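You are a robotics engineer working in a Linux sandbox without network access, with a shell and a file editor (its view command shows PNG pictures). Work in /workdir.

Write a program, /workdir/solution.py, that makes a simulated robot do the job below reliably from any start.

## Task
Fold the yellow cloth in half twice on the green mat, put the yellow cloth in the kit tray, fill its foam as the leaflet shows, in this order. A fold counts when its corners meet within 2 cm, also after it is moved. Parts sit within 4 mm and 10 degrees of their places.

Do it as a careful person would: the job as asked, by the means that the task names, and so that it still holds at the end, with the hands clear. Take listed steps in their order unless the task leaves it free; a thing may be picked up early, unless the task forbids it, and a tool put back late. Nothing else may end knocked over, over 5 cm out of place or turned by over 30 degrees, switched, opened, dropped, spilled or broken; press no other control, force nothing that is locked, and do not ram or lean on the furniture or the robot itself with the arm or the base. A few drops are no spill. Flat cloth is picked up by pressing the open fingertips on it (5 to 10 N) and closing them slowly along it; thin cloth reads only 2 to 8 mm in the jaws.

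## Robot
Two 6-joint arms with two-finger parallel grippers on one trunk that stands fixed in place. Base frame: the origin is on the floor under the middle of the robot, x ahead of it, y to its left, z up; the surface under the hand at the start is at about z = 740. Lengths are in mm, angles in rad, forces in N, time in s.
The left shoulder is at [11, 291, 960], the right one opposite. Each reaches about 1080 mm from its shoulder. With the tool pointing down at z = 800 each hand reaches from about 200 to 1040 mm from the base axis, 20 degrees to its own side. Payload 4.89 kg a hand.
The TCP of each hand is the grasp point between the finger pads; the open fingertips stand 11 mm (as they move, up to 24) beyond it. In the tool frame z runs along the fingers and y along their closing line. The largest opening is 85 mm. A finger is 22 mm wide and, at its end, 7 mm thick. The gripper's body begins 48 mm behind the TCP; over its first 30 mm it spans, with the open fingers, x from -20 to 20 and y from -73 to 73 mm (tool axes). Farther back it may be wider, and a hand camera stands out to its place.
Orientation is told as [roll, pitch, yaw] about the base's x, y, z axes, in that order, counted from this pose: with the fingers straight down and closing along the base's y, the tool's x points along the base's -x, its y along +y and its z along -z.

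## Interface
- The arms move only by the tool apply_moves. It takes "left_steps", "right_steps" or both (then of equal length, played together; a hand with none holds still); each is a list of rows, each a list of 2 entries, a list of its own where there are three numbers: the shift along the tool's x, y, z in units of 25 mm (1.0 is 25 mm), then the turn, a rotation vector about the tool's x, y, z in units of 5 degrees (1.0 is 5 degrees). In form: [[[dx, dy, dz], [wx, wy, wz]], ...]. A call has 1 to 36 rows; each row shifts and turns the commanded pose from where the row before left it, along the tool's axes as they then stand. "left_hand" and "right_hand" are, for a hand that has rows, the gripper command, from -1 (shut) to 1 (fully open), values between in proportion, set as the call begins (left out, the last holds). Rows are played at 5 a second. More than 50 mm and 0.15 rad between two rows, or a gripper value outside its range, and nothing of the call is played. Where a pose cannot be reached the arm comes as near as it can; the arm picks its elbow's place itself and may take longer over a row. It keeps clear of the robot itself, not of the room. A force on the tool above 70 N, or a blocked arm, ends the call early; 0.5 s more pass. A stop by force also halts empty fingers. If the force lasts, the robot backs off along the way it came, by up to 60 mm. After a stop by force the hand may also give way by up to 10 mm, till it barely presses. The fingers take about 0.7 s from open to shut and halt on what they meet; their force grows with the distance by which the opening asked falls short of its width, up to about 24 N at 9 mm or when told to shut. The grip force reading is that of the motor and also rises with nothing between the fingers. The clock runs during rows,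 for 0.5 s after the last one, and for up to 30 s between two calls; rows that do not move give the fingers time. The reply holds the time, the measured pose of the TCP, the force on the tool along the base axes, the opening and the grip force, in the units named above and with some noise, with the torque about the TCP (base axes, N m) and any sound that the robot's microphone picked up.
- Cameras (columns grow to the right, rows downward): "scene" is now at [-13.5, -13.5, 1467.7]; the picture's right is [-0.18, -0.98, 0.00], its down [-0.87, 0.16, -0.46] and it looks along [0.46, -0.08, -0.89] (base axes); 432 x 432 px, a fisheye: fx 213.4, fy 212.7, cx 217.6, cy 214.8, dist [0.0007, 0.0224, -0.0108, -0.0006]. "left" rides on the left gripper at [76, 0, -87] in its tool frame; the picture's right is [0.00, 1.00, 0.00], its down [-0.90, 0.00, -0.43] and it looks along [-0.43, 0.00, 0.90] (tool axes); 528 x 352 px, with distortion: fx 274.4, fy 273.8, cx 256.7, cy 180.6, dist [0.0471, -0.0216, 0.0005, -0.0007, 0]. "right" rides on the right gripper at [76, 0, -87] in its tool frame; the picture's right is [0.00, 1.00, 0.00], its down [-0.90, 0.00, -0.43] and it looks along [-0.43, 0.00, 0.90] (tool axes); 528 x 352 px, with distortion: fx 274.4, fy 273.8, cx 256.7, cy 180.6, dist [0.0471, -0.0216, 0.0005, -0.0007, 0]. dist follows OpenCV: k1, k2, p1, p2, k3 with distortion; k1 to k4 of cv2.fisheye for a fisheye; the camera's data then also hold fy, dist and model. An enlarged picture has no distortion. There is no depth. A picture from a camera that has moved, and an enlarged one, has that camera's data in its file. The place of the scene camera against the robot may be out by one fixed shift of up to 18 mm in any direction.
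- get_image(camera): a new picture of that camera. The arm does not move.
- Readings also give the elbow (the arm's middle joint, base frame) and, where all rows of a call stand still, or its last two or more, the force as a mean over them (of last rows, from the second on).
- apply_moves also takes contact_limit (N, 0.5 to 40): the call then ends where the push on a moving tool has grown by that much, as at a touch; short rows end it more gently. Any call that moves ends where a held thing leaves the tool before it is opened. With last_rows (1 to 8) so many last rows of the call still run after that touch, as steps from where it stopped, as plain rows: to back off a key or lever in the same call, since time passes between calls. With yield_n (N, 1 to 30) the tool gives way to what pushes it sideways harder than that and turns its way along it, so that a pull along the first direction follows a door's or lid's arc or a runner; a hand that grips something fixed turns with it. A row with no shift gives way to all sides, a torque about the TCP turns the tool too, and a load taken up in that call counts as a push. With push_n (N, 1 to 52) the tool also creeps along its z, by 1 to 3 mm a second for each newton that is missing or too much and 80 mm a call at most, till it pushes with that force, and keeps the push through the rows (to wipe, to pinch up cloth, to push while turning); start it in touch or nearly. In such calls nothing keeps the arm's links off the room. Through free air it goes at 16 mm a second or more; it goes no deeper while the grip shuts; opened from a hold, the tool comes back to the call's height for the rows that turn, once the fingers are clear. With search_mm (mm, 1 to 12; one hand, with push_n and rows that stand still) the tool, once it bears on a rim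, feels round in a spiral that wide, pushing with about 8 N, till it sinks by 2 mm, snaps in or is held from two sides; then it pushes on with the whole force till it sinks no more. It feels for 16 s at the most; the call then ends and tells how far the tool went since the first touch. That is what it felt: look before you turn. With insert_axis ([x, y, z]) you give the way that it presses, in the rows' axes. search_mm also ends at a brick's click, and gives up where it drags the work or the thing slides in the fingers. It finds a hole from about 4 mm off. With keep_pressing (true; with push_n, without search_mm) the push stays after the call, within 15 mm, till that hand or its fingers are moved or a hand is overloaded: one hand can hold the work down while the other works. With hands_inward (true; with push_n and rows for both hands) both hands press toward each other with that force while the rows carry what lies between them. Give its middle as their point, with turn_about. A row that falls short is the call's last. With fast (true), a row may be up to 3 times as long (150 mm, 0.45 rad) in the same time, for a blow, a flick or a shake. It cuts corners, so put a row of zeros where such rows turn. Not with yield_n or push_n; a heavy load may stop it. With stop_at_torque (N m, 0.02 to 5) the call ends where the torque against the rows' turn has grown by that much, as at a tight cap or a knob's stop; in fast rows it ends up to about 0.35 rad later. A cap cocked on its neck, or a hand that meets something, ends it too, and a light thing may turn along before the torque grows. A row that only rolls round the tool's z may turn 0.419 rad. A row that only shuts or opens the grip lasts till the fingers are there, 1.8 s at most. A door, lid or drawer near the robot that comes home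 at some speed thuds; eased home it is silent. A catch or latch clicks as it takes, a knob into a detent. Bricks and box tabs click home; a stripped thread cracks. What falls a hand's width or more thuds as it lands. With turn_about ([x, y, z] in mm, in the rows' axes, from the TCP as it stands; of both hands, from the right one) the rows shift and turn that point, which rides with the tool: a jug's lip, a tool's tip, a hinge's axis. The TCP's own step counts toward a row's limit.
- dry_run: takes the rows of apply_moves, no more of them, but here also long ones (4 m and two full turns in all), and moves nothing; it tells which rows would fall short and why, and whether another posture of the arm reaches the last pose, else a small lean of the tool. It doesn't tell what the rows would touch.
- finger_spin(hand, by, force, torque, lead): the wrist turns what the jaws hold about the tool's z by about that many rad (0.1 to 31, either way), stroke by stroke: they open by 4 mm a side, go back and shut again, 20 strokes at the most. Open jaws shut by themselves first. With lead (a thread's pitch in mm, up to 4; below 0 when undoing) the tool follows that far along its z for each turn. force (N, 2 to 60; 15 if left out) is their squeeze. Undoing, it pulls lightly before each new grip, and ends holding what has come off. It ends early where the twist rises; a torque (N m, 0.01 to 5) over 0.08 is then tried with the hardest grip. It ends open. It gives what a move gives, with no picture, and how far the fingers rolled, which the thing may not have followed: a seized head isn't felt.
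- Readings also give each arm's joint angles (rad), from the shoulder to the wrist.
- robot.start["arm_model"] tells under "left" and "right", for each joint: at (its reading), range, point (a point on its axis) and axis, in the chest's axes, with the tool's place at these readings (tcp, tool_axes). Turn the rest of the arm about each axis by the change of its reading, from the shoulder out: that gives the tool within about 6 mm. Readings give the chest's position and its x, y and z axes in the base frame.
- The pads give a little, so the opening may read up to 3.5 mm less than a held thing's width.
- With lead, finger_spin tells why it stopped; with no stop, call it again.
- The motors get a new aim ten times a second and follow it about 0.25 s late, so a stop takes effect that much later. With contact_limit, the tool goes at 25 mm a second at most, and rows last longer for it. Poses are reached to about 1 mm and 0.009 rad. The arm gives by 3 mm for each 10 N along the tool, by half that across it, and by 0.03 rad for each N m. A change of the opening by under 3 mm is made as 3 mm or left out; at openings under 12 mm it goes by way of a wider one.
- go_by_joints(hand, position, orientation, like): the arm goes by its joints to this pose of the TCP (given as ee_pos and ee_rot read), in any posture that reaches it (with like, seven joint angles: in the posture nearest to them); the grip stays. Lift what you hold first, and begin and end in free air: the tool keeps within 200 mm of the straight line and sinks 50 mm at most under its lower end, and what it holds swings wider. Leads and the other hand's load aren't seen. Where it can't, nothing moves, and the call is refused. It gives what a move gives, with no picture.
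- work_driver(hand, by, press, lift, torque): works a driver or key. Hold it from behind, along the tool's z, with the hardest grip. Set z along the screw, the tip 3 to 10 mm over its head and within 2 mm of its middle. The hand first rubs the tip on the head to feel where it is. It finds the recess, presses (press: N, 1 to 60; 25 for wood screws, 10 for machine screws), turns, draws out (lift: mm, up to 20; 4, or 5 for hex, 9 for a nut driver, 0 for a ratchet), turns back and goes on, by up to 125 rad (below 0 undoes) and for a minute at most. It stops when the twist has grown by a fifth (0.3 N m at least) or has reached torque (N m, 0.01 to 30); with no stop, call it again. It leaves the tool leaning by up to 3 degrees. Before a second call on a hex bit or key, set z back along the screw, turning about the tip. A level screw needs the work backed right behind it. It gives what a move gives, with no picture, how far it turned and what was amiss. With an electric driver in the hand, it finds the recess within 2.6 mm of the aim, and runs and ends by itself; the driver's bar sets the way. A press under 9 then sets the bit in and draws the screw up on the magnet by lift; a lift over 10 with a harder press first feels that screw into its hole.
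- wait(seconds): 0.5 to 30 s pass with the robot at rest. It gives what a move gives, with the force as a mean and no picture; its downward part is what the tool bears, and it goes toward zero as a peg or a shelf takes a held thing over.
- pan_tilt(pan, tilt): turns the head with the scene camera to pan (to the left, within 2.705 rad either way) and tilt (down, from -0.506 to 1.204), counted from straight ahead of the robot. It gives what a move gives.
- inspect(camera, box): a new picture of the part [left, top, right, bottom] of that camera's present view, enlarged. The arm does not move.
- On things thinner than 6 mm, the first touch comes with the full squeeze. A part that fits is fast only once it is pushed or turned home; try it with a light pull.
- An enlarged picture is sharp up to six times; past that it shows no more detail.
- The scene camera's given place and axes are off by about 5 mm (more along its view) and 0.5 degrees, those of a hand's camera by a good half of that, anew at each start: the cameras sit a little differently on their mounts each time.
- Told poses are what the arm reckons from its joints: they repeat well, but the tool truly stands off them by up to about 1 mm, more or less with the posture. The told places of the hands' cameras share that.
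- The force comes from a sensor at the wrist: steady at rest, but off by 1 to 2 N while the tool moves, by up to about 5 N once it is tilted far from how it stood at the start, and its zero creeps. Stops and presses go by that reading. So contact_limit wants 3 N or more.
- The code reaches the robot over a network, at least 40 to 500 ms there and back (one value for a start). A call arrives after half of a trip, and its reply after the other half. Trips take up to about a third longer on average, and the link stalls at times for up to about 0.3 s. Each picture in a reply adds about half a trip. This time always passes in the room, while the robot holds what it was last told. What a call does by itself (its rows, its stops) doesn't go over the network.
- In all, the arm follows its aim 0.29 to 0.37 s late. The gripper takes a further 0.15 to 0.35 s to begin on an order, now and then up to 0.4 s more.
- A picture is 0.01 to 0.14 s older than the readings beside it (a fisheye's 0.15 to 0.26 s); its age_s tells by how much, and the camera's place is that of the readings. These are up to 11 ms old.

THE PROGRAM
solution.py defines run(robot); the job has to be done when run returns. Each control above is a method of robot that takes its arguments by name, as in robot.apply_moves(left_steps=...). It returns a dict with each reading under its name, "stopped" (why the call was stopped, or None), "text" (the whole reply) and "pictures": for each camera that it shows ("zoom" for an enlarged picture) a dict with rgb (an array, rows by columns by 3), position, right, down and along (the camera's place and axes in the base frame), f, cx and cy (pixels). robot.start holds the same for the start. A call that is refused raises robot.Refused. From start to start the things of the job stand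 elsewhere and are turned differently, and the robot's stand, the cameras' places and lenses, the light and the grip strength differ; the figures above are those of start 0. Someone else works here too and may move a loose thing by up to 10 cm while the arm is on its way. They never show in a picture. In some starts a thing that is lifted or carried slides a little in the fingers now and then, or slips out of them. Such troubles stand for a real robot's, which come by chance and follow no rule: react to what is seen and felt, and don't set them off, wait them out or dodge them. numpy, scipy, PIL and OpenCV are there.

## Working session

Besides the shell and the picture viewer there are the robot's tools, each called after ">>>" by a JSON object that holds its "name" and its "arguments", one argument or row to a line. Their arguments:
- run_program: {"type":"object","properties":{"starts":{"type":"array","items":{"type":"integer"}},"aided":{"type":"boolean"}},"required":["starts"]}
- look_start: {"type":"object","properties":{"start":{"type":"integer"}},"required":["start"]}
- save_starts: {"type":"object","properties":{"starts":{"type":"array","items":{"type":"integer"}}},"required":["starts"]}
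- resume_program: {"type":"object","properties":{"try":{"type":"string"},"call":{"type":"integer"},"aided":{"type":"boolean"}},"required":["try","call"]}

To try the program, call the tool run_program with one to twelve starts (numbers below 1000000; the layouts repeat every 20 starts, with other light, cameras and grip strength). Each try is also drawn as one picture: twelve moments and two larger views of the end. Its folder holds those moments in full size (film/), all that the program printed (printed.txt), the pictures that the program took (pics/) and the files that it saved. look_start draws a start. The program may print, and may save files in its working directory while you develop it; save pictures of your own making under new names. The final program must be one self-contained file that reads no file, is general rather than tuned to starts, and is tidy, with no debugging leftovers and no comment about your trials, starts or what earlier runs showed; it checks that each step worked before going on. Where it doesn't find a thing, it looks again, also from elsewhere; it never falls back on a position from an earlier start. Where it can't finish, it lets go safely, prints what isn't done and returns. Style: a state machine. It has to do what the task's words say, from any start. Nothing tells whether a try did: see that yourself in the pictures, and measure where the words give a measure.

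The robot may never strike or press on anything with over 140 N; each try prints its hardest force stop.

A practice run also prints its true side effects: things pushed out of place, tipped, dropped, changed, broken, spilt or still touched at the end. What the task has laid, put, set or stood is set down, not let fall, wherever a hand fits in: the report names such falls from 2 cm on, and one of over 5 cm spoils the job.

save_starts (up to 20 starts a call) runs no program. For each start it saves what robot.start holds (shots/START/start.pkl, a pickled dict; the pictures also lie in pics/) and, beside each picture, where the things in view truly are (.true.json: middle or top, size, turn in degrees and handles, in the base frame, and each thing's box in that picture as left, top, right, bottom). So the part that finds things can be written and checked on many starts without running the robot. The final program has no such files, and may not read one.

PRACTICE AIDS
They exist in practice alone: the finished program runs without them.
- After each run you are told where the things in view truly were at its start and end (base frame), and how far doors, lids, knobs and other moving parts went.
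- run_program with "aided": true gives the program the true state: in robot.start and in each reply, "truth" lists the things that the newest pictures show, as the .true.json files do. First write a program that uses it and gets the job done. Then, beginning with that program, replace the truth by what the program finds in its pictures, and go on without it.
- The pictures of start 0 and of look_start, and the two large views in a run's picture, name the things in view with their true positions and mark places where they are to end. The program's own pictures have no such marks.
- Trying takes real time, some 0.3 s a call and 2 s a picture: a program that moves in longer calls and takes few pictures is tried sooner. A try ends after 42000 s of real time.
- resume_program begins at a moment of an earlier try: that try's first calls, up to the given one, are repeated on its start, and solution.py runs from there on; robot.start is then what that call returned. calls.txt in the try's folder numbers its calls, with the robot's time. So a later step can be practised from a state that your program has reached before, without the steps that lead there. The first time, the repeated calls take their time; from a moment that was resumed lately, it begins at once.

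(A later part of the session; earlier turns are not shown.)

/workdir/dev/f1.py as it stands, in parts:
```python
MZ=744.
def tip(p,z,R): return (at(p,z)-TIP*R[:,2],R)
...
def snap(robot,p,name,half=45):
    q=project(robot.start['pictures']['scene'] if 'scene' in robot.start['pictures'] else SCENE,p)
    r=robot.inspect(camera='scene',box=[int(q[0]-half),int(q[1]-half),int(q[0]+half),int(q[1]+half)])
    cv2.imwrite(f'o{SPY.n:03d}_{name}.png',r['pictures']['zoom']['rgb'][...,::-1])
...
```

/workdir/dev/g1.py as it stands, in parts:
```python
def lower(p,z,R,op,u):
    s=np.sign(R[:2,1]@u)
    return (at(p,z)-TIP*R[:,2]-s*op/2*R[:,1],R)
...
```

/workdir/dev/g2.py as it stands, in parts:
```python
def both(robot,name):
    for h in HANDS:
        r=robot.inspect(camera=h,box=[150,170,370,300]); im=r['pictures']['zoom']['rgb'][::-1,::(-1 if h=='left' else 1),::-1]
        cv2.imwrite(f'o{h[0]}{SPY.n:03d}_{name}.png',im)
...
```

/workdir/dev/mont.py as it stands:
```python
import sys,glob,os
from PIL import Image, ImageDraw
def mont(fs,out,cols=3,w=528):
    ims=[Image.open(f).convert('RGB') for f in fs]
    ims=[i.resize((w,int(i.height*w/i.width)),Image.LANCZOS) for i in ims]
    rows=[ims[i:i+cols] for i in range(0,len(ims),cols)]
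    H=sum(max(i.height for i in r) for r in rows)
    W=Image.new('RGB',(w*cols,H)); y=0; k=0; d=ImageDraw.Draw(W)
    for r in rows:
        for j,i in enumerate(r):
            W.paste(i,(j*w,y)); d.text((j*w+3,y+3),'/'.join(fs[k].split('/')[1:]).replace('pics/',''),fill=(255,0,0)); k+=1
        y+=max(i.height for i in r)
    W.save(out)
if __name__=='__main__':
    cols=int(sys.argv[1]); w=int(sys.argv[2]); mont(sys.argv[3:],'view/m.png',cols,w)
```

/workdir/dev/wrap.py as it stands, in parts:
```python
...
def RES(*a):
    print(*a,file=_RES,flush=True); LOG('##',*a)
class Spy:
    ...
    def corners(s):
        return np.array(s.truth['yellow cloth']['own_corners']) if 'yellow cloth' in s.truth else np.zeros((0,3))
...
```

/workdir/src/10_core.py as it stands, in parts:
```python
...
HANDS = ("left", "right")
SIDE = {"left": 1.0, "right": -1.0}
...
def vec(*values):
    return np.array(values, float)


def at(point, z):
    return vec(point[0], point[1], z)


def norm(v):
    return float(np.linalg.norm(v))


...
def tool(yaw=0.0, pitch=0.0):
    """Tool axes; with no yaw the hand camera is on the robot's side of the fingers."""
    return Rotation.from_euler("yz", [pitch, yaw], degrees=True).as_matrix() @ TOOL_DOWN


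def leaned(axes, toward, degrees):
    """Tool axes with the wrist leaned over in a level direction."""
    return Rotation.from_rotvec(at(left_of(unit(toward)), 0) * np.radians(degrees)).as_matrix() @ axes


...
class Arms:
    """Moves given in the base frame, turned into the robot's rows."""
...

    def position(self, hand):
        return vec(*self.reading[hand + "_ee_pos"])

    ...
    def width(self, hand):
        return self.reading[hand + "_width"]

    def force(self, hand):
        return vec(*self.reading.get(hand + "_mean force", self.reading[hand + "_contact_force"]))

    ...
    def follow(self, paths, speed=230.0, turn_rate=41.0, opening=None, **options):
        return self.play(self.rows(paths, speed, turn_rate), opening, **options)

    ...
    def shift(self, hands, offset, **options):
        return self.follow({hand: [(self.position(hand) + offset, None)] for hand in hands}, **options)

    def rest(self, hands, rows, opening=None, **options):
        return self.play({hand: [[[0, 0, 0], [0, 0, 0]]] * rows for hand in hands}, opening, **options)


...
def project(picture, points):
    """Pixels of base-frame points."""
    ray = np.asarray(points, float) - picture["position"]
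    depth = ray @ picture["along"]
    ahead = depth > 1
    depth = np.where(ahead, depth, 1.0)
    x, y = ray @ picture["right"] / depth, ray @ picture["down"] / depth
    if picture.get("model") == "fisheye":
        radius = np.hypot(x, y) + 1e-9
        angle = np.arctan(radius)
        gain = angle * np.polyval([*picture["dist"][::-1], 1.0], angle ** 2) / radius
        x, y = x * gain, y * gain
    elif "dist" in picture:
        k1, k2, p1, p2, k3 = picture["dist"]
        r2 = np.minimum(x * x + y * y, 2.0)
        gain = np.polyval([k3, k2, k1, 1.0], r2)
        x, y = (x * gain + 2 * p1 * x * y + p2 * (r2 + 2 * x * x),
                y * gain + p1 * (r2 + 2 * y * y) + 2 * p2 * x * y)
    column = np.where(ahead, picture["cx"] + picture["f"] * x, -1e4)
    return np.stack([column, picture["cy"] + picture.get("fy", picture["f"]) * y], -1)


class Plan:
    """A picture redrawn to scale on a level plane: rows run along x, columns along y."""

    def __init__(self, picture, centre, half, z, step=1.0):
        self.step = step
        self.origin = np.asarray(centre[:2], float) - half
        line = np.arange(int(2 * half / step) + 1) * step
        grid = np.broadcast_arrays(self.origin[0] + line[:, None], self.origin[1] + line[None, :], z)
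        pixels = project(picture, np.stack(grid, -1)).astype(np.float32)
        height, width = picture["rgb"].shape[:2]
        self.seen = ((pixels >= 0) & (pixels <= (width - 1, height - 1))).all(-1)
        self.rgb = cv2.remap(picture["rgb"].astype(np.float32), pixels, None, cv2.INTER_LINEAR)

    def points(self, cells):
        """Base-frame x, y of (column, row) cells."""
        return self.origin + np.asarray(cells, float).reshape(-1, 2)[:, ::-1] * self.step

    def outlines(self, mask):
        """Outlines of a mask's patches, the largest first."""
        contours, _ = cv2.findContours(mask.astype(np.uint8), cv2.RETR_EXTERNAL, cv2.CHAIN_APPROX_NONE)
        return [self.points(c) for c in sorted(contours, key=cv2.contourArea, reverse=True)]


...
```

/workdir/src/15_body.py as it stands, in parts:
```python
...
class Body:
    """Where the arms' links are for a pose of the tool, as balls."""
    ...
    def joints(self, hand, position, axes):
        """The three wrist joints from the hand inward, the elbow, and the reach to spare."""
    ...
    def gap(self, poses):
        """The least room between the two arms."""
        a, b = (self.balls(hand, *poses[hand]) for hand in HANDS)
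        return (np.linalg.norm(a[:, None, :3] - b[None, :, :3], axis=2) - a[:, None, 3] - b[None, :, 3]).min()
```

View /workdir/view/m.png

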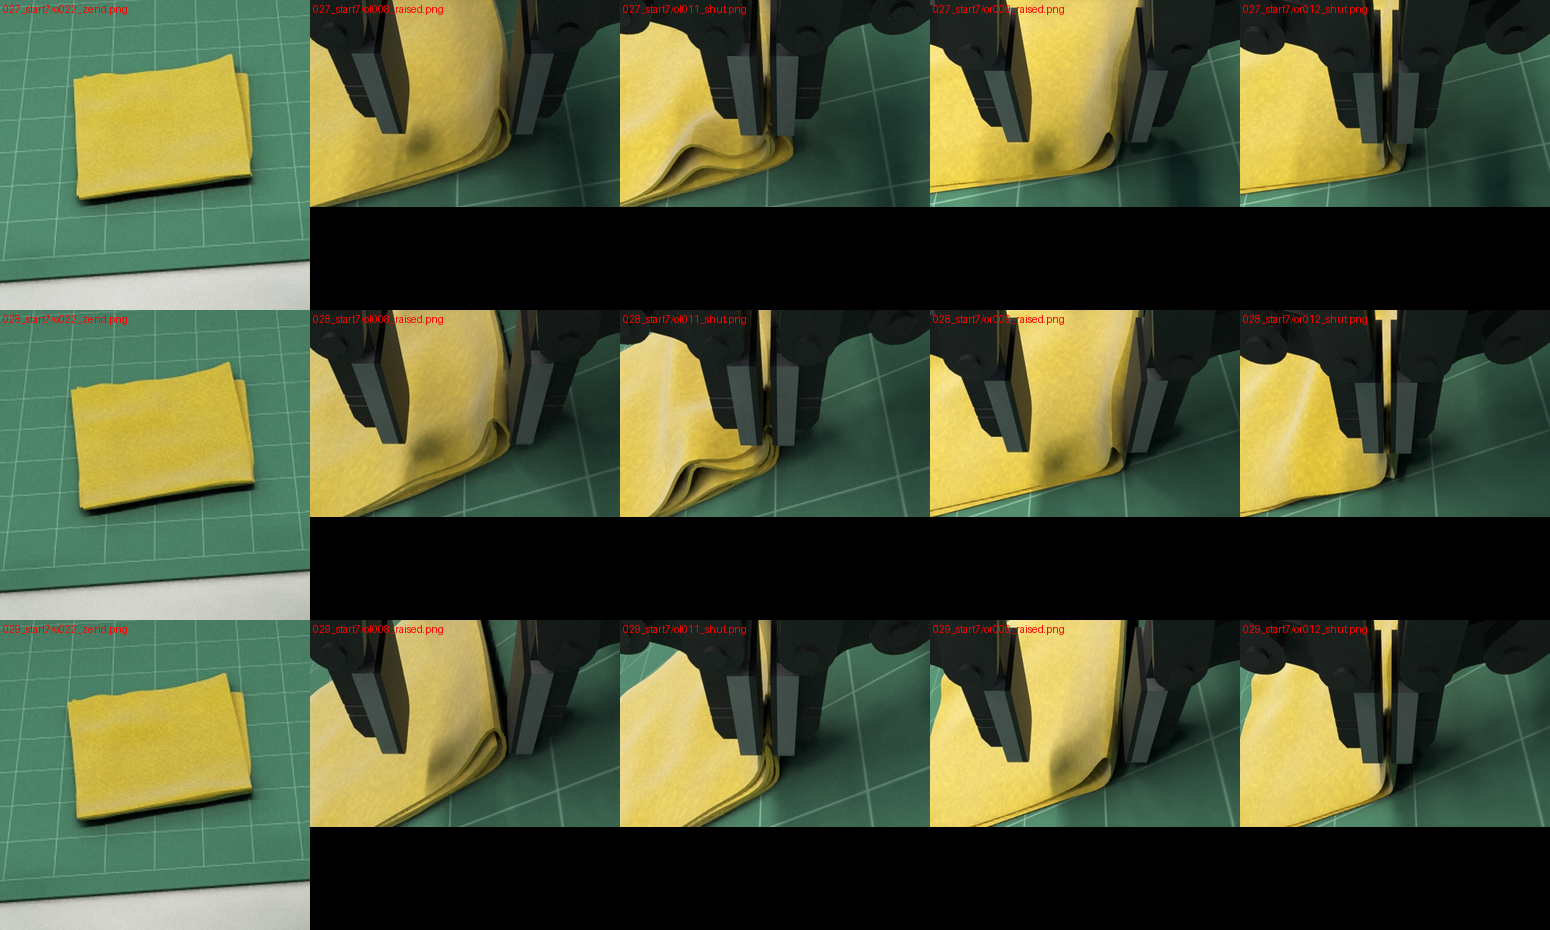

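```bash
cd /workdir
cat > dev/g3.py <<'EOF'
def spread3():
    C=SPY.corners(); return round(max(norm(p-q) for p in C for q in C),1)
def run(robot):
    global SCENE
    k=int(_os.path.basename(_os.getcwd())[:3])-30
    B=Body(_pickle.load(open('/workdir/shots/0/start.pkl','rb')))
    a=Arms(robot); SCENE=robot.get_image(camera='scene')['pictures']['scene']; a.reading=robot.wait(seconds=0.5)
    N={'left':vec(644,125),'right':vec(658,3)}; u=vec(-1,0); op=32; R0={h:tool(-90,-10*SIDE[h]) for h in HANDS}
    def go(ps,**k):
        RES('     gap',[round(B.gap(p)) for p in ps],'spare',[round(min(B.joints(h,*p[h])[-1] for h in HANDS)) for p in ps])
        assert not a.follow({h:[p[h] for p in ps] for h in HANDS},**k)
    a.follow({h:[tip(N[h]+[0,SIDE[h]*130],MZ+170,tool(-20)),tip(N[h]+[0,SIDE[h]*80],MZ+150,R0[h])] for h in HANDS})
    go([{h:lower(N[h]-u*s,MZ+z,leaned(R0[h],u,38),op,u) for h in HANDS} for s,z in[(-10,60),(-10,6.5)]],opening=op)
    a.shift(HANDS,at(-u*13,0),speed=25); RES(a.force('left'),a.force('right'))
    a.rest(HANDS,5,opening=0); both(robot,'shut'); RES(SPY.n,a.width('left'),a.width('right'),SPY.corners().astype(int).tolist())
    half=norm(N['left']-N['right'])/2; c=(N['left']+N['right'])/2
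    def pair(c,z,l): return {h:tip(c+[0,SIDE[h]*half],MZ+z,leaned(R0[h],u,l)) for h in HANDS}
    s=vec(765,-240)
    go([pair(c-u*30,50,30),pair(c-u*80,195,20)],speed=120); a.rest(HANDS,3); RES('up',SPY.n,SPY.corners().astype(int).tolist())
    go([pair(s+u*35,195,20)],speed=120); a.rest(HANDS,3); snap(robot,at(s,830),'over',35)
    go([pair(s+u*35,152,20),pair(s,150,20)],speed=50)
    P=[[(10,134),(40,122),(70,95),(110,45),(130,22),(140,14)],[(0,145),(30,110),(100,45),(130,22),(140,14)]][k]
    go([pair(s+u*d,z,25) for d,z in P],speed=80)
    RES('   laid',SPY.n,SPY.corners().astype(int).tolist(),a.force('left'),a.force('right'))
    a.rest(HANDS,4,opening=16)
    a.shift(HANDS,at(u*25,50),speed=60)
    a.follow({'left':[(vec(600,150,1000),tool(-45))],'right':[(vec(500,-400,1000),tool(-45))]})
    snap(robot,vec(680,-240,750),'zend',22); RES(SPY.n,SPY.corners().astype(int).tolist(),SPY.truth['yellow cloth']['top_z'],spread3())
EOF
cat src/10_core.py src/15_body.py dev/f1.py dev/g1.py dev/g2.py dev/g3.py dev/wrap.py > solution.py
```

```text
(no output)
```

>>> {"name": "resume_program", "arguments": {
  "try": "runs/023_start7",
  "call": 107,
  "aided": true
}}

```text
start 7: the program ran to its end; ended at 276 s after 19 calls; force stops 0; side effects: none; picture: runs/030_start7/film.png
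truly, at the start (base frame, mm): yellow cloth middle [765.0, 146.0, 757.0], its own corners [[730.0, 194.0, 753.0], [685.0, 139.0, 745.0], [878.0, 97.0, 745.0], [870.0, 256.0, 746.0]], 40% lying open; green mat top [775.0, 130.0, 744.0], turned 90.0 degrees; kit tray top [680.0, -240.0, 744.0], turned -90.0 degrees; blue spray bottle middle [670.0, -499.0, 789.0], turned -94.0 degrees; red primer bottle middle [824.0, -427.0, 774.0], turned 78.0 degrees; green wax tube middle [504.0, -442.0, 780.0], turned 160.0 degrees; pocket squeegee middle [609.0, -395.0, 789.0], turned -90.0 degrees; felt block middle [756.0, -433.0, 770.0], turned 24.0 degrees; kit tray middle [730.0, -240.0, 755.0], turned -90.0 degrees
truly, at the end (base frame, mm): yellow cloth middle [684.0, -239.0, 749.0], its own corners [[748.0, -166.0, 745.0], [753.0, -165.0, 751.0], [759.0, -166.0, 752.0], [736.0, -168.0, 745.0]], 26% lying open; green mat top [775.0, 130.0, 744.0], turned 90.0 degrees; kit tray top [680.0, -240.0, 744.0], turned -90.0 degrees; blue spray bottle middle [670.0, -499.0, 789.0], turned -94.0 degrees; red primer bottle middle [824.0, -427.0, 774.0], turned 78.0 degrees; green wax tube middle [504.0, -442.0, 780.0], turned 160.0 degrees; pocket squeegee middle [609.0, -395.0, 789.0], turned -90.0 degrees; felt block middle [756.0, -433.0, 770.0], turned 24.0 degrees; kit tray middle [730.0, -240.0, 755.0], turned -90.0 degrees
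```

>>> {"name": "resume_program", "arguments": {
  "try": "runs/023_start7",
  "call": 107,
  "aided": true
}}

```text
start 7: the program ran to its end; ended at 276 s after 19 calls; force stops 0; side effects: none; picture: runs/031_start7/film.png
truly, at the start (base frame, mm): yellow cloth middle [765.0, 146.0, 757.0], its own corners [[730.0, 194.0, 753.0], [685.0, 139.0, 745.0], [878.0, 97.0, 745.0], [870.0, 256.0, 746.0]], 40% lying open; green mat top [775.0, 130.0, 744.0], turned 90.0 degrees; kit tray top [680.0, -240.0, 744.0], turned -90.0 degrees; blue spray bottle middle [670.0, -499.0, 789.0], turned -94.0 degrees; red primer bottle middle [824.0, -427.0, 774.0], turned 78.0 degrees; green wax tube middle [504.0, -442.0, 780.0], turned 160.0 degrees; pocket squeegee middle [609.0, -395.0, 789.0], turned -90.0 degrees; felt block middle [756.0, -433.0, 770.0], turned 24.0 degrees; kit tray middle [730.0, -240.0, 755.0], turned -90.0 degrees
truly, at the end (base frame, mm): yellow cloth middle [680.0, -246.0, 750.0], its own corners [[758.0, -188.0, 745.0], [762.0, -189.0, 750.0], [765.0, -187.0, 753.0], [747.0, -188.0, 745.0]], 26% lying open; green mat top [775.0, 130.0, 744.0], turned 90.0 degrees; kit tray top [680.0, -240.0, 744.0], turned -90.0 degrees; blue spray bottle middle [670.0, -499.0, 789.0], turned -94.0 degrees; red primer bottle middle [824.0, -427.0, 774.0], turned 78.0 degrees; green wax tube middle [504.0, -442.0, 780.0], turned 160.0 degrees; pocket squeegee middle [609.0, -395.0, 789.0], turned -90.0 degrees; felt block middle [756.0, -433.0, 770.0], turned 24.0 degrees; kit tray middle [730.0, -240.0, 755.0], turned -90.0 degrees
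```

```bash
cd /workdir && cat runs/030_start7/res.txt; tail -n 2 runs/031_start7/res.txt; python3 dev/mont.py 4 380 runs/030_start7/o*.png runs/031_start7/o*zend.png
```

```text
     gap [19, 19] spare [332, 329]
[-2.6  1.4 -0.6] [ 0.2  0.5 -1.8]
8 2.3 2.9 [[792, 145, 745], [793, 149, 752], [793, 149, 754], [783, 142, 745]]
     gap [19, 19] spare [299, 201]
up 10 [[726, 124, 791], [752, 121, 793], [752, 123, 796], [726, 123, 797]]
     gap [19] spare [95]
     gap [19, 19] spare [105, 80]
     gap [19, 19, 19, 19, 19, 19] spare [105, 129, 153, 184, 198, 205]
   laid 15 [[748, -166, 745], [754, -165, 750], [759, -166, 753], [736, -168, 745]] [-1.1  0.6  1. ] [ 0.6  0.8 -1.8]
19 [[748, -166, 745], [753, -165, 751], [759, -166, 752], [736, -168, 745]] 766.0 24.1
   laid 15 [[758, -188, 745], [762, -189, 750], [765, -186, 752], [747, -188, 745]] [-2.   0.9  1.7] [1.2 0.6 0.4]
19 [[758, -188, 745], [762, -189, 750], [765, -187, 753], [747, -188, 745]] 768.0 19.7
```

View /workdir/view/m.png

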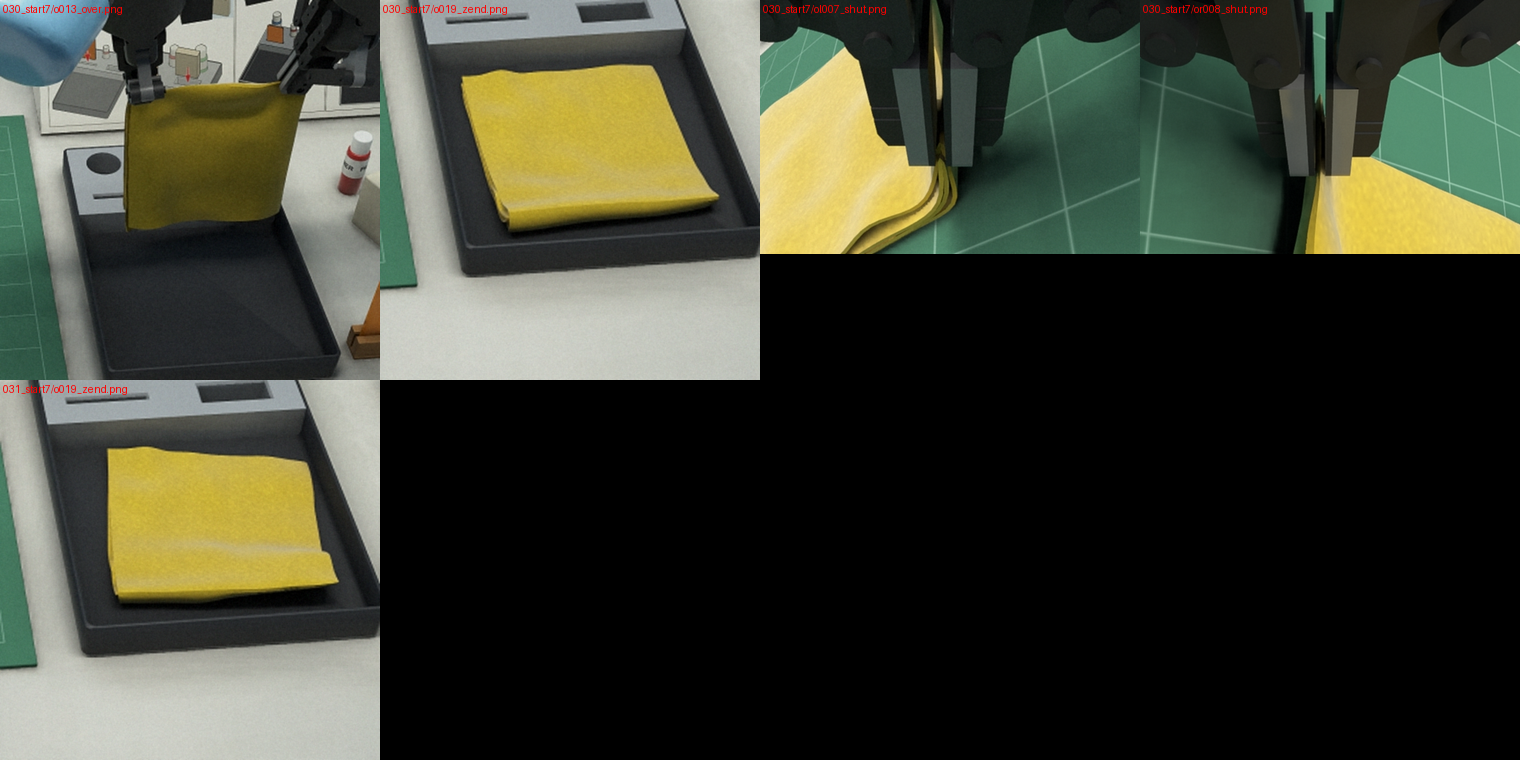

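```bash
cd /workdir && cat > dev/g4.py <<'EOF'
def run(robot):
    global SCENE
    k=int(_os.path.basename(_os.getcwd())[:3])-32
    a=Arms(robot); SCENE=robot.get_image(camera='scene')['pictures']['scene']; a.reading=robot.wait(seconds=0.5)
    N={'left':vec(644,125),'right':vec(658,3)}; u=vec(-1,0); R0={h:tool(-90,-10*SIDE[h]) for h in HANDS}
    def go(ps,**k): assert not a.follow({h:[p[h] for p in ps] for h in HANDS},**k)
    half=norm(N['left']-N['right'])/2
    def pair(x,z,l): return {h:tip(vec(680+x,-240+SIDE[h]*half),MZ+z,leaned(R0[h],u,l)) for h in HANDS}
    P=[[(150,195),(145,165),(110,145),(65,105),(0,50),(-40,22),(-52,12),(-62,10)],
       [(40,195),(45,150),(105,146),(100,135),(60,120),(25,90),(-20,45),(-40,22),(-52,12),(-62,10)]][k]
    go([pair(*P[0],30)],speed=120); a.rest(HANDS,3)
    go([pair(d,z,30) for d,z in P[1:]],speed=70)
    RES('   laid',SPY.n,SPY.corners().astype(int).tolist(),a.force('left'),a.force('right'))
    a.rest(HANDS,4,opening=16)
    a.shift(HANDS,at(u*25,50),speed=60)
    a.follow({'left':[(vec(600,150,1000),tool(-45))],'right':[(vec(500,-400,1000),tool(-45))]})
    snap(robot,vec(680,-240,750),'zend',22); RES(SPY.n,SPY.corners().astype(int).tolist(),SPY.truth['yellow cloth']['top_z'],spread3())
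EOF
cat src/10_core.py src/15_body.py dev/f1.py dev/g3.py dev/g4.py dev/wrap.py > solution.py
```

```text
(no output)
```

>>> {"name": "resume_program", "arguments": {
  "try": "runs/030_start7",
  "call": 117,
  "aided": true
}}

```text
start 7: the program ran to its end; ended at 276 s after 9 calls; force stops 0; side effects: none; picture: runs/032_start7/film.png
truly, at the start (base frame, mm): yellow cloth middle [765.0, 146.0, 757.0], its own corners [[730.0, 194.0, 753.0], [685.0, 139.0, 745.0], [878.0, 97.0, 745.0], [870.0, 256.0, 746.0]], 40% lying open; green mat top [775.0, 130.0, 744.0], turned 90.0 degrees; kit tray top [680.0, -240.0, 744.0], turned -90.0 degrees; blue spray bottle middle [670.0, -499.0, 789.0], turned -94.0 degrees; red primer bottle middle [824.0, -427.0, 774.0], turned 78.0 degrees; green wax tube middle [504.0, -442.0, 780.0], turned 160.0 degrees; pocket squeegee middle [609.0, -395.0, 789.0], turned -90.0 degrees; felt block middle [756.0, -433.0, 770.0], turned 24.0 degrees; kit tray middle [730.0, -240.0, 755.0], turned -90.0 degrees
truly, at the end (base frame, mm): yellow cloth middle [688.0, -242.0, 748.0], its own corners [[760.0, -174.0, 745.0], [763.0, -172.0, 752.0], [763.0, -173.0, 753.0], [751.0, -175.0, 745.0]], 27% lying open; green mat top [775.0, 130.0, 744.0], turned 90.0 degrees; kit tray top [680.0, -240.0, 744.0], turned -90.0 degrees; blue spray bottle middle [670.0, -499.0, 789.0], turned -94.0 degrees; red primer bottle middle [824.0, -427.0, 774.0], turned 78.0 degrees; green wax tube middle [504.0, -442.0, 780.0], turned 160.0 degrees; pocket squeegee middle [609.0, -395.0, 789.0], turned -90.0 degrees; felt block middle [756.0, -433.0, 770.0], turned 24.0 degrees; kit tray middle [730.0, -240.0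, 755.0], turned -90.0 degrees
```

>>> {"name": "resume_program", "arguments": {
  "try": "runs/030_start7",
  "call": 117,
  "aided": true
}}

```text
start 7: the program ran to its end; ended at 279 s after 9 calls; force stops 0; side effects: none; picture: runs/033_start7/film.png
truly, at the start (base frame, mm): yellow cloth middle [765.0, 146.0, 757.0], its own corners [[730.0, 194.0, 753.0], [685.0, 139.0, 745.0], [878.0, 97.0, 745.0], [870.0, 256.0, 746.0]], 40% lying open; green mat top [775.0, 130.0, 744.0], turned 90.0 degrees; kit tray top [680.0, -240.0, 744.0], turned -90.0 degrees; blue spray bottle middle [670.0, -499.0, 789.0], turned -94.0 degrees; red primer bottle middle [824.0, -427.0, 774.0], turned 78.0 degrees; green wax tube middle [504.0, -442.0, 780.0], turned 160.0 degrees; pocket squeegee middle [609.0, -395.0, 789.0], turned -90.0 degrees; felt block middle [756.0, -433.0, 770.0], turned 24.0 degrees; kit tray middle [730.0, -240.0, 755.0], turned -90.0 degrees
truly, at the end (base frame, mm): yellow cloth middle [677.0, -247.0, 750.0], its own corners [[751.0, -190.0, 746.0], [761.0, -189.0, 749.0], [761.0, -187.0, 750.0], [745.0, -190.0, 745.0]], 26% lying open; green mat top [775.0, 130.0, 744.0], turned 90.0 degrees; kit tray top [680.0, -240.0, 744.0], turned -90.0 degrees; blue spray bottle middle [670.0, -499.0, 789.0], turned -94.0 degrees; red primer bottle middle [824.0, -427.0, 774.0], turned 78.0 degrees; green wax tube middle [504.0, -442.0, 780.0], turned 160.0 degrees; pocket squeegee middle [609.0, -395.0, 789.0], turned -90.0 degrees; felt block middle [756.0, -433.0, 770.0], turned 24.0 degrees; kit tray middle [730.0, -240.0, 755.0], turned -90.0 degrees
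```

```bash
cd /workdir && cat runs/03[23]_start7/res.txt; python3 dev/mont.py 4 330 runs/03[23]_start7/o*.png
```

```text
   laid 5 [[760, -174, 745], [763, -172, 752], [763, -173, 753], [751, -174, 745]] [-0.6  1.   3.5] [1.6 0.7 1.2]
9 [[760, -174, 745], [763, -172, 752], [763, -173, 753], [751, -175, 745]] 759.0 14.6
   laid 5 [[751, -189, 746], [761, -188, 749], [761, -186, 750], [745, -189, 745]] [-0.8  0.3  3.4] [ 0.7  1.2 -0.3]
9 [[751, -190, 746], [761, -189, 749], [761, -187, 750], [745, -190, 745]] 774.0 17.0
```

View /workdir/view/m.png

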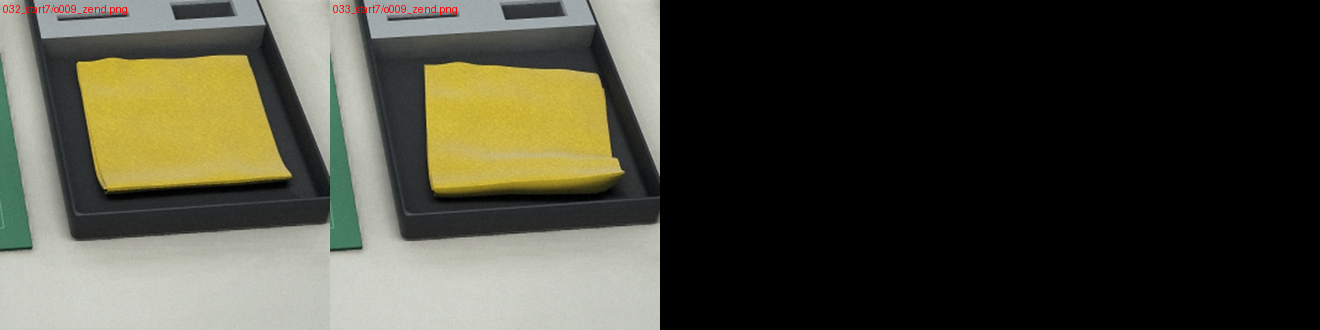

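```bash
cd /workdir
cp src/10_core.py dev/old_core.py; cp src/15_body.py dev/old_body.py; rm src/*
cat > src/10_geometry.py <<'EOF'
"""Fold the yellow cloth twice, lay it in the kit tray and fill the tray's foam.

Lengths are in mm and angles in degrees. A pose is (tip, axes): the point between
the shut fingertips and the tool's axes, both in the base frame.
"""
from collections import Counter, namedtuple
from itertools import product

import cv2
import numpy as np
from scipy.optimize import least_squares
from scipy.spatial.transform import Rotation

HANDS = ("left", "right")
SIDE = {"left": 1.0, "right": -1.0}
UP = np.array([0.0, 0.0, 1.0])
TOOL_DOWN = np.diag([-1.0, 1.0, -1.0])
FULL_OPEN = 85.0
TIP = 24.0              # shut fingertips beyond the TCP
ROW_TIME = 0.2
MAX_ROWS = 36

TABLE = 740.0
MAT = TABLE + 4
CLOTH = 300.0           # side of the open cloth
CLEAR = TABLE + 170     # fingertips pass over everything on the table from here up


class StepFailed(Exception):
    """A step did not work out."""


# ---------------------------------------------------------------- geometry

def vec(*values):
    return np.array(values, float)


def at(point, z):
    return vec(point[0], point[1], z)


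def norm(v):
    return float(np.linalg.norm(v))


def unit(v):
    return np.asarray(v, float) / max(norm(v), 1e-9)


def heading(degrees):
    return vec(np.cos(np.radians(degrees)), np.sin(np.radians(degrees)))


def bearing(v):
    return float(np.degrees(np.arctan2(v[1], v[0])))


def left_of(v):
    return vec(-v[1], v[0])


def wrap(angle, period=360.0):
    return (angle + period / 2) % period - period / 2


def tool(yaw=0.0, pitch=0.0):
    """Tool axes; with no yaw the hand camera is on the robot's side of the fingers."""
    return Rotation.from_euler("yz", [pitch, yaw], degrees=True).as_matrix() @ TOOL_DOWN


def leaned(axes, toward, degrees):
    """Tool axes with the wrist leaned over in a level direction."""
    return Rotation.from_rotvec(at(left_of(unit(toward)), 0) * np.radians(degrees)).as_matrix() @ axes


class Frame:
    """A place on the table with a direction ahead."""

    def __init__(self, origin, yaw):
        self.origin, self.yaw = np.asarray(origin, float), yaw
        self.ahead, self.left = heading(yaw), heading(yaw + 90)

    def point(self, ahead, left):
        return self.origin + ahead * self.ahead + left * self.left

    def local(self, points):
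        return (points - self.origin) @ np.stack([self.ahead, self.left], 1)


def area(outline):
    return cv2.contourArea(outline.astype(np.float32))


def centroid(outline):
    moments = cv2.moments(outline.astype(np.float32))
    return vec(moments["m10"], moments["m01"]) / moments["m00"]


def extreme(outline, direction):
    return outline[np.argmax(outline @ direction)]


def box(outline, yaw=0.0):
    """The smallest rectangle round an outline: its frame, turned nearest to yaw, and its size."""
    centre, _, angle = cv2.minAreaRect(outline.astype(np.float32))
    frame = Frame(centre, yaw + wrap(angle - yaw, 90))
    return frame, np.ptp(frame.local(outline), axis=0)


EOF
cat > src/20_motion.py <<'EOF'
# ------------------------------------------------------------------ motion

class Body:
    """Where the arms' links are for a pose of the tool."""

    def __init__(self, start):
        model = start["arm_model"]
        self.base = {hand: vec(*model[hand]["point"][0]) + start["chest position"] for hand in HANDS}
        point, axis, tcp = (np.array(model["left"][key]) for key in ("point", "axis", "tcp"))
        self.upper_arm = norm(np.cross(point[3] - point[1], axis[1]))
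        self.forearm = norm(point[4] - point[3])
        self.offset = abs((tcp - point[0]) @ axis[1])
        self.wrist = abs((point[6] - point[5]) @ axis[5])
        self.hand = abs((tcp - point[5]) @ axis[6]) + TIP

    def swing(self, hand, tip, axes):
        """The direction in which the arm points."""
        out = (tip - self.hand * axes[:, 2] - self.base[hand])[:2]
        return bearing(out) + SIDE[hand] * np.degrees(np.arcsin(min(1.0, self.offset / norm(out))))

    def joints(self, hand, tip, axes):
        """The three wrist joints from the hand inward, and the elbow."""
        across = at(heading(self.swing(hand, tip, axes) + 90), 0)
        top = tip - self.hand * axes[:, 2]
        middle = top - self.wrist * unit(np.cross(axes[:, 2], across))
        inner = middle + SIDE[hand] * self.offset * across
        span = inner - self.base[hand]
        along = (self.upper_arm ** 2 - self.forearm ** 2 + span @ span) / (2 * norm(span))
        rise = np.sqrt(max(self.upper_arm ** 2 - along ** 2, 0.0))
        return top, middle, inner, self.base[hand] + along * unit(span) + rise * np.cross(unit(span), across)

    def numbers(self, hand, tip, axes):
        """A pose as x, y, z, the yaw within the wrist's range, and the lean toward x and y."""
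        lean = unit(-axes[:2, 2]) * np.degrees(np.arccos(min(1.0, -axes[2, 2])))
        yaw = bearing(-leaned(axes, lean, -norm(lean))[:2, 0])
        swing = self.swing(hand, tip, axes)
        return vec(*tip, swing + wrap(yaw - swing), *lean)

    @staticmethod
    def pose(numbers):
        return numbers[:3], leaned(tool(numbers[3]), numbers[4:], norm(numbers[4:]))

    def reaches(self, hand, tip, axes):
        span = norm(self.joints(hand, tip, axes)[2] - self.base[hand])
        twist = self.numbers(hand, tip, axes)[3] - self.swing(hand, tip, axes)
        return span < self.upper_arm + self.forearm - 10 and abs(twist) < 168

    def balls(self, hand, tip, axes):
        """Rows of x, y, z, radius that cover the arm from the elbow to the fingers."""
        top, middle, inner, elbow = self.joints(hand, tip, axes)
        links = [(tip - 190 * axes[:, 2], top - 20 * axes[:, 2]), (top, middle + 20 * unit(middle - top)),
                 (middle + 20 * unit(middle - inner), inner + 20 * unit(inner - middle)), (inner, elbow)]
        balls = [[*p, 56.0] for a, b in links for p in np.linspace(a, b, int(norm(b - a) / 25) + 2)]
        for x, y, z, radius in ((0, 0, 134, 42), (70, 0, 119, 35), (0, -48, 89, 25), (0, 48, 89, 25), (0, 0, 45, 25)):
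            balls.append([*(tip + axes @ vec(x, y, -z)), radius])
        return np.array(balls)

    def gap(self, poses):
        """The least room between the two arms."""
        a, b = (self.balls(hand, *poses[hand]) for hand in HANDS)
        return (np.linalg.norm(a[:, None, :3] - b[None, :, :3], axis=2) - a[:, None, 3] - b[None, :, 3]).min()


class Arms:
    """Moves given in the base frame, played as the robot's rows. A path is a list of {hand: pose}."""

    LEAST_GAP = 8.0
    PARK = {hand: (vec(540, 360 * SIDE[hand], CLEAR + 60), tool(-40 * SIDE[hand])) for hand in HANDS}

    def __init__(self, robot):
        self.robot = robot
        self.reading = robot.start
        self.body = Body(robot.start)

    def axes(self, hand):
        return Rotation.from_euler("xyz", self.reading[hand + "_ee_rot"]).as_matrix() @ TOOL_DOWN

    def tip(self, hand):
        return self.reading[hand + "_ee_pos"] + TIP * self.axes(hand)[:, 2]

    def poses(self):
        return {hand: (self.tip(hand), self.axes(hand)) for hand in HANDS}

    def width(self, hand):
        return self.reading[hand + "_width"]

    def force(self, hand):
        return vec(*self.reading[hand + "_contact_force"])

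    def trace(self, path, speed=220.0, turn_rate=40.0):
        """Both hands' poses row by row, from where they are along a path, eased in and out."""
        stops = [self.poses()]
        for poses in path:
            stops.append({**stops[-1], **poses})
        numbers = np.array([[self.body.numbers(hand, *stop[hand]) for hand in HANDS] for stop in stops])
        legs = np.diff(numbers, axis=0)
        times = np.maximum(np.linalg.norm(legs[..., :3], axis=2) / speed,
                           np.linalg.norm(legs[..., 3:], axis=2) / turn_rate).max(1) + 1e-4
        count = 1
        while True:
            pace = np.minimum(1.0, 0.4 * np.minimum(np.arange(count) + 1, count - np.arange(count)))
            if pace.sum() * ROW_TIME >= times.sum():
                break
            count += 1
        marks = np.interp(np.cumsum(pace) / pace.sum() * times.sum(), [0, *np.cumsum(times)], range(len(stops)))
        trace = [stops[0]]
        for mark in marks:
            leg = min(int(mark), len(legs) - 1)
            trace.append(dict(zip(HANDS, map(self.body.pose, numbers[leg] + (mark - leg) * legs[leg]))))
        return trace

    def is_free(self, trace):
        gaps = [self.body.gap(poses) for poses in trace]
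        return min(gaps) > min(self.LEAST_GAP, gaps[0] - 3)

    def play(self, rows, opening=None, **options):
        """Play rows. A stop is told if the call asked for one, and fails the step otherwise."""
        grips = {} if opening is None else {hand + "_hand": 2 * opening / FULL_OPEN - 1 for hand in rows}
        for first in range(0, max(map(len, rows.values())), MAX_ROWS):
            steps = {hand + "_steps": rows[hand][first:first + MAX_ROWS] for hand in rows}
            self.reading = self.robot.apply_moves(**steps, **grips, **options)
            if "out of reach" in self.reading["text"]:
                raise StepFailed("a pose is out of reach")
            if self.reading["stopped"]:
                if not options:
                    raise StepFailed(self.reading["stopped"])
                break
        return self.reading["stopped"]

    def follow(self, path, speed=220.0, opening=None, **options):
        trace = self.trace(path, speed)
        if not self.is_free(trace):
            raise StepFailed("the arms are in each other's way")
        rows = {hand: [] for poses in path for hand in poses}
        for hand, (before, after) in product(rows, zip(trace, trace[1:])):
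            (tip, axes), (new_tip, new_axes) = before[hand], after[hand]
            shift = axes.T @ (new_tip - tip - TIP * (new_axes - axes)[:, 2])
            turn = Rotation.from_matrix(axes.T @ new_axes).as_rotvec(degrees=True)
            rows[hand].append([(shift / 25).tolist(), (turn / 5).tolist()])
        return self.play(rows, opening, **options)

    def shift(self, hands, offset, **options):
        return self.follow([{hand: (self.tip(hand) + offset, self.axes(hand)) for hand in hands}], **options)

    def rest(self, hands, rows, opening=None, **options):
        return self.play({hand: [[[0, 0, 0], [0, 0, 0]]] * rows for hand in hands}, opening, **options)

    def travel(self, goals, opening=None, height=CLEAR):
        """Up, across and down to the goals, by a wider way where the arms would meet."""
        def raised(poses, aside=0.0):
            return {hand: (at(poses[hand][0] + vec(0, SIDE[hand] * aside, 0), max(poses[hand][0][2], height)),
                           poses[hand][1]) for hand in goals}

        now = self.poses()
        for way in ([], [raised(now, 70), raised(goals, 70)], [self.PARK]):
            path = [raised(now), *way, raised(goals), goals]
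            if self.is_free(self.trace(path)):
                break
        self.follow(path, opening=opening)


EOF
cat > src/30_eyes.py <<'EOF'
# ----------------------------------------------------------------- cameras

def project(picture, points):
    """Pixels of base-frame points."""
    ray = np.asarray(points, float) - picture["position"]
    depth = ray @ picture["along"]
    ahead = depth > 1
    depth = np.where(ahead, depth, 1.0)
    x, y = ray @ picture["right"] / depth, ray @ picture["down"] / depth
    if picture.get("model") == "fisheye":
        radius = np.hypot(x, y) + 1e-9
        angle = np.arctan(radius)
        gain = angle * np.polyval([*picture["dist"][::-1], 1.0], angle ** 2) / radius
        x, y = x * gain, y * gain
    elif "dist" in picture:
        k1, k2, p1, p2, k3 = picture["dist"]
        r2 = np.minimum(x * x + y * y, 2.0)
        gain = np.polyval([k3, k2, k1, 1.0], r2)
        x, y = (x * gain + 2 * p1 * x * y + p2 * (r2 + 2 * x * x),
                y * gain + p1 * (r2 + 2 * y * y) + 2 * p2 * x * y)
    column = np.where(ahead, picture["cx"] + picture["f"] * x, -1e4)
    return np.stack([column, picture["cy"] + picture.get("fy", picture["f"]) * y], -1)


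def sample(picture, points):
    """The colours that a picture shows at a grid of base-frame points, and which of them it shows at all."""
    pixels = project(picture, points).astype(np.float32)
    height, width = picture["rgb"].shape[:2]
    seen = ((pixels >= 0) & (pixels <= (width - 1, height - 1))).all(-1)
    return cv2.remap(picture["rgb"].astype(np.float32), pixels, None, cv2.INTER_LINEAR), seen


class Plan:
    """A picture redrawn to scale on a level plane: rows run along x, columns along y."""

    def __init__(self, picture, centre, half, z, step=1.0):
        self.step = step
        self.origin = np.asarray(centre[:2], float) - half
        line = np.arange(int(2 * half / step) + 1) * step
        grid = np.broadcast_arrays(self.origin[0] + line[:, None], self.origin[1] + line[None, :], z)
        self.rgb, self.seen = sample(picture, np.stack(grid, -1))

    def points(self, cells):
        """Base-frame x, y of (column, row) cells."""
        return self.origin + np.asarray(cells, float).reshape(-1, 2)[:, ::-1] * self.step

    def outlines(self, mask, least_area):
        """Outlines of a mask's patches, the largest first."""
        contours, _ = cv2.findContours(mask.astype(np.uint8), cv2.RETR_EXTERNAL, cv2.CHAIN_APPROX_NONE)
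        outlines = sorted(map(self.points, contours), key=area, reverse=True)
        return [outline for outline in outlines if area(outline) > least_area]


def channels(rgb, blur=1.0):
    return cv2.split(cv2.GaussianBlur(rgb.astype(np.float32), (0, 0), blur) + 1)


def yellow(rgb):
    r, g, b = channels(rgb)
    return (r > 0.85 * g) & (r < 1.55 * g) & (b < 0.66 * g) & (g > 25)


def mat_green(rgb):
    r, g, b = channels(rgb, 2.0)
    return (g > 1.3 * r) & (g > 1.05 * b) & (g > 25)


class Eyes:
    """Pictures, those of the hand cameras corrected for how each sits on its mount."""

    def __init__(self, robot, arms):
        self.robot, self.arms = robot, arms
        self.mount = {hand: np.zeros(6) for hand in HANDS}

    @staticmethod
    def view_axes(picture):
        return np.stack([picture[key] for key in ("right", "down", "along")], 1)

    def corrected(self, picture, mount):
        axes = self.view_axes(picture)
        right, down, along = (axes @ Rotation.from_rotvec(mount[3:], degrees=True).as_matrix()).T
        return dict(picture, position=picture["position"] + axes @ mount[:3], right=right, down=down, along=along)

    def picture(self, hand):
        return self.corrected(self.robot.get_image(camera=hand)["pictures"][hand], self.mount[hand])

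    def survey(self, colour, least_area):
        """The middle of the largest patch of a colour on the table, found with the head camera."""
        for pan, tilt in ((0.0, 0.9), (0.5, 0.8), (-0.5, 0.8)):
            self.robot.pan_tilt(pan=pan, tilt=tilt)
            plan = Plan(self.robot.get_image(camera="scene")["pictures"]["scene"], vec(700, 0), 520, MAT, 2.0)
            for outline in plan.outlines(colour(plan.rgb), least_area):
                return centroid(cv2.convexHull(outline.astype(np.float32)))
            self.arms.travel(self.arms.PARK)
        raise StepFailed(f"nothing {colour.__name__.replace('_', ' ')} is in sight")

    def calibrate(self, hand, spot):
        """Find the mount's error that makes the mat's lines agree in pictures from several sides."""
        self.mount[hand] = np.zeros(6)
        views = []
        for yaw, pitch, height in ((-120, 0, 110), (-60, 20, 210), (0, -10, 110), (60, 10, 130)):
            pose = at(spot, MAT + height), tool(SIDE[hand] * yaw, pitch)
            self.arms.travel({**self.arms.PARK, hand: pose}, 0, MAT + 110 if views else CLEAR)
            self.arms.rest([hand], 1)
            picture = self.picture(hand)
            plan = Plan(picture, spot, 220, MAT, 0.5)
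            views.append((picture, plan.points(self.crossings(plan))))

        def on_mat(picture, points, mount):
            new = self.corrected(picture, mount)
            rays = np.insert(points, 2, MAT, 1) - picture["position"]
            rays = rays @ self.view_axes(picture) @ self.view_axes(new).T
            return (new["position"] + rays * (MAT - new["position"][2]) / rays[:, 2:])[:, :2]

        pairs = [(i, j, np.argwhere(np.linalg.norm(views[i][1][:, None] - views[j][1], axis=2) < 22))
                 for i in range(len(views)) for j in range(i)]

        def misfit(mount):
            points = [on_mat(*view, mount) for view in views]
            errors = [points[i][match[:, 0]] - points[j][match[:, 1]] for i, j, match in pairs]
            return np.concatenate([np.concatenate(errors).ravel(), mount[:3] / 15, mount[3:] / 1.5])

        fit = least_squares(misfit, least_squares(misfit, np.zeros(6), loss="soft_l1").x, loss="cauchy", f_scale=0.3)
        DEV("calibrate", hand, fit.x.round(2).tolist(), len(fit.fun), np.sum(np.abs(fit.fun) < 0.5), np.median(np.abs(fit.fun)).round(3))
        if np.sum(np.abs(fit.fun) < 0.5) < 40:
            raise StepFailed(f"the {hand} camera sees too little of the mat")
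        self.mount[hand] = fit.x

    @staticmethod
    def crossings(plan):
        """The cells where the mat's lines cross."""
        grey = np.log(plan.rgb.sum(2) + 10)
        lines = cv2.GaussianBlur(grey, (0, 0), 3)
        xx, xy, yy = (cv2.Sobel(lines, cv2.CV_32F, 2 - order, order) for order in range(3))
        peak = -(xx + yy) / 2 - np.hypot((xx - yy) / 2, xy)
        on_mat = cv2.erode(mat_green(plan.rgb).astype(np.uint8), np.ones((31, 31)), borderValue=0) > 0
        tops = (peak == cv2.dilate(peak, np.ones((81, 81)))) & on_mat
        cells = []
        for row, column in np.argwhere(tops & (peak > 0.4 * np.max(peak[tops], initial=0))):
            near = lines[row - 1:row + 2, column - 1:column + 2]
            slope = vec(near[1, 2] - near[1, 0], near[2, 1] - near[0, 1]) / 2
            bend = vec(near[1, 2] + near[1, 0], near[2, 1] + near[0, 1]) - 2 * near[1, 1]
            cells.append(vec(column, row) - slope / bend)
        return cells


EOF
cat > dev/wrap.py <<'EOF'


# ---- dev wrapper
import sys as _sys, os as _os, time as _time, pickle as _pickle, traceback as _tb
np.set_printoptions(precision=1,suppress=True,linewidth=200)
_LOG=None; _RES=None; SPY=None
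def LOG(*a):
    print(*a,file=_LOG,flush=True)
def DEV(*a):
    a=[round(float(v),1) if isinstance(v,float) and abs(v)>1 else v for v in a]
    if SPY is None: return print(*a)
    print(SPY.n,*a,file=_RES,flush=True); LOG('##',*a)
def TRUE():
    C=SPY.corners()
    return f"{C.astype(int).tolist()} top {SPY.truth['yellow cloth']['top_z']:.0f} sp {max(norm(p-q) for p in C for q in C):.0f}".replace(', ',',') if len(C) else ''
class Spy:
    def __init__(s,r):
        s._r=r; s.start=dict(r.start); s.Refused=r.Refused; s.n=0; s.t0=_time.time(); s.truth={}; s._t(r.start); s.hist=[]; s.time=0
        if 'arm_model' not in s.start or 'left_ee_pos' not in s.start:
            s.start=dict(s.wait(seconds=0.5)); s.start['arm_model']=_pickle.load(open('/workdir/shots/0/start.pkl','rb'))['arm_model']
    def _t(s,r):
        for t in r.get('truth') or []: s.truth[t['name']+('_top' if 'top' in t else '')]=t
    def corners(s):
        return np.array(s.truth['yellow cloth']['own_corners']) if 'yellow cloth' in s.truth else np.zeros((0,3))
    def __getattr__(s,name):
        def call(**kw):
            st=[f.name for f in _tb.extract_stack()[:-1] if f.name not in('play','follow','go','shift','rest','run','_run','<module>','call','_run_code','_run_module_as_main','main')][-3:]
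            r=getattr(s._r,name)(**kw); s.n+=1; s._t(r); s.time=r.get('time',s.time)
            o={k:(len(v) if k.endswith('steps') else (round(v,2) if isinstance(v,float) else v)) for k,v in kw.items()}
            line=f"{s.n} t={s.time} r={_time.time()-s.t0:.0f} {'>'.join(st)} {name if name!='apply_moves' else ''} {str(o).replace(chr(39),'')}"
            for h in HANDS:
                if h+'_steps' in kw and h+'_ee_pos' in r:
                    line+=f"\n     {h[0]} {r[h+'_ee_pos']} {np.degrees(r[h+'_ee_rot'])} F{r[h+'_contact_force']} w{r[h+'_width']} g{r[h+'_grasp_force']}"
            if r.get('stopped'): line+='\n     STOP '+r['stopped'][:160]
            for l in r['text'].split('\n'):
                if 'sound' in l or 'heard' in l or 'reach' in l or 'search' in l or name=='dry_run': line+='\n     '+l
            if name=='apply_moves' and r.get('truth') and len(s.corners()): line+="\n     C "+TRUE()
            LOG(line)
            for p in r.get('pictures',{}).values():
                _pickle.dump(dict(pic=p,truth=dict(s.truth),reading=s.hist[-1] if s.hist else None,where=st),open(f'p{s.n:03d}.pkl','wb'))
            if 'left_ee_pos' in r: s.hist=[{k:v for k,v in r.items() if k!='pictures'}]
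            return r
        return call
def SAVE(plan,name,marks=()):
    if SPY is None: return
    o=np.clip(plan.rgb,0,255).astype(np.uint8).copy()
    for ms,col in((SPY.corners(),(255,0,0)),(marks,(0,0,255))):
        for q in ms: cv2.circle(o,tuple(int(round(v)) for v in ((np.array(q[:2])-plan.origin)/plan.step)[::-1]),5,col,2)
    cv2.imwrite(f'o{SPY.n:03d}_{name}.png',o[::-1,::-1,::-1])
_run=run
def run(robot):
    global _LOG,_RES,SPY
    _LOG=open('log.txt','w'); _RES=open('res.txt','w'); SPY=Spy(robot); LOG(_os.getcwd())
    _run(SPY)
EOF
cat > dev/cal.py <<'EOF'
def run(robot):
    arms=Arms(robot); eyes=Eyes(robot,arms)
    mat=eyes.survey(mat_green,40000); cloth=eyes.survey(yellow,5000); DEV(mat,cloth,SPY.truth['green mat_top']['top'],SPY.truth['yellow cloth']['centre'])
    eyes.calibrate('right',mat+vec(-90,-130)); eyes.calibrate('left',mat+vec(-90,-50))
    arms.travel({'left':(at(mat+vec(-20,-30),1060),tool(0,15))},85); eyes.picture('left')
    _pickle.dump(eyes.mount,open('mount.pkl','wb'))
    tray=vec(*SPY.truth['kit tray']['centre'][:2])
    for dx,dy,z,yaw,p in((100,0,880,0,10),(100,0,880,90,0),(0,-130,1020,0,15),(-150,-130,1020,0,15),(-50,-170,1000,-90,0),(-50,-200,930,-90,-20)):
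        arms.travel({**arms.PARK,'right':(at(tray+vec(dx,dy),z),tool(yaw,p))},85); arms.rest(['right'],1); eyes.picture('right')
EOF
cat src/*.py dev/cal.py dev/wrap.py > solution.py
```

```text
(no output)
```

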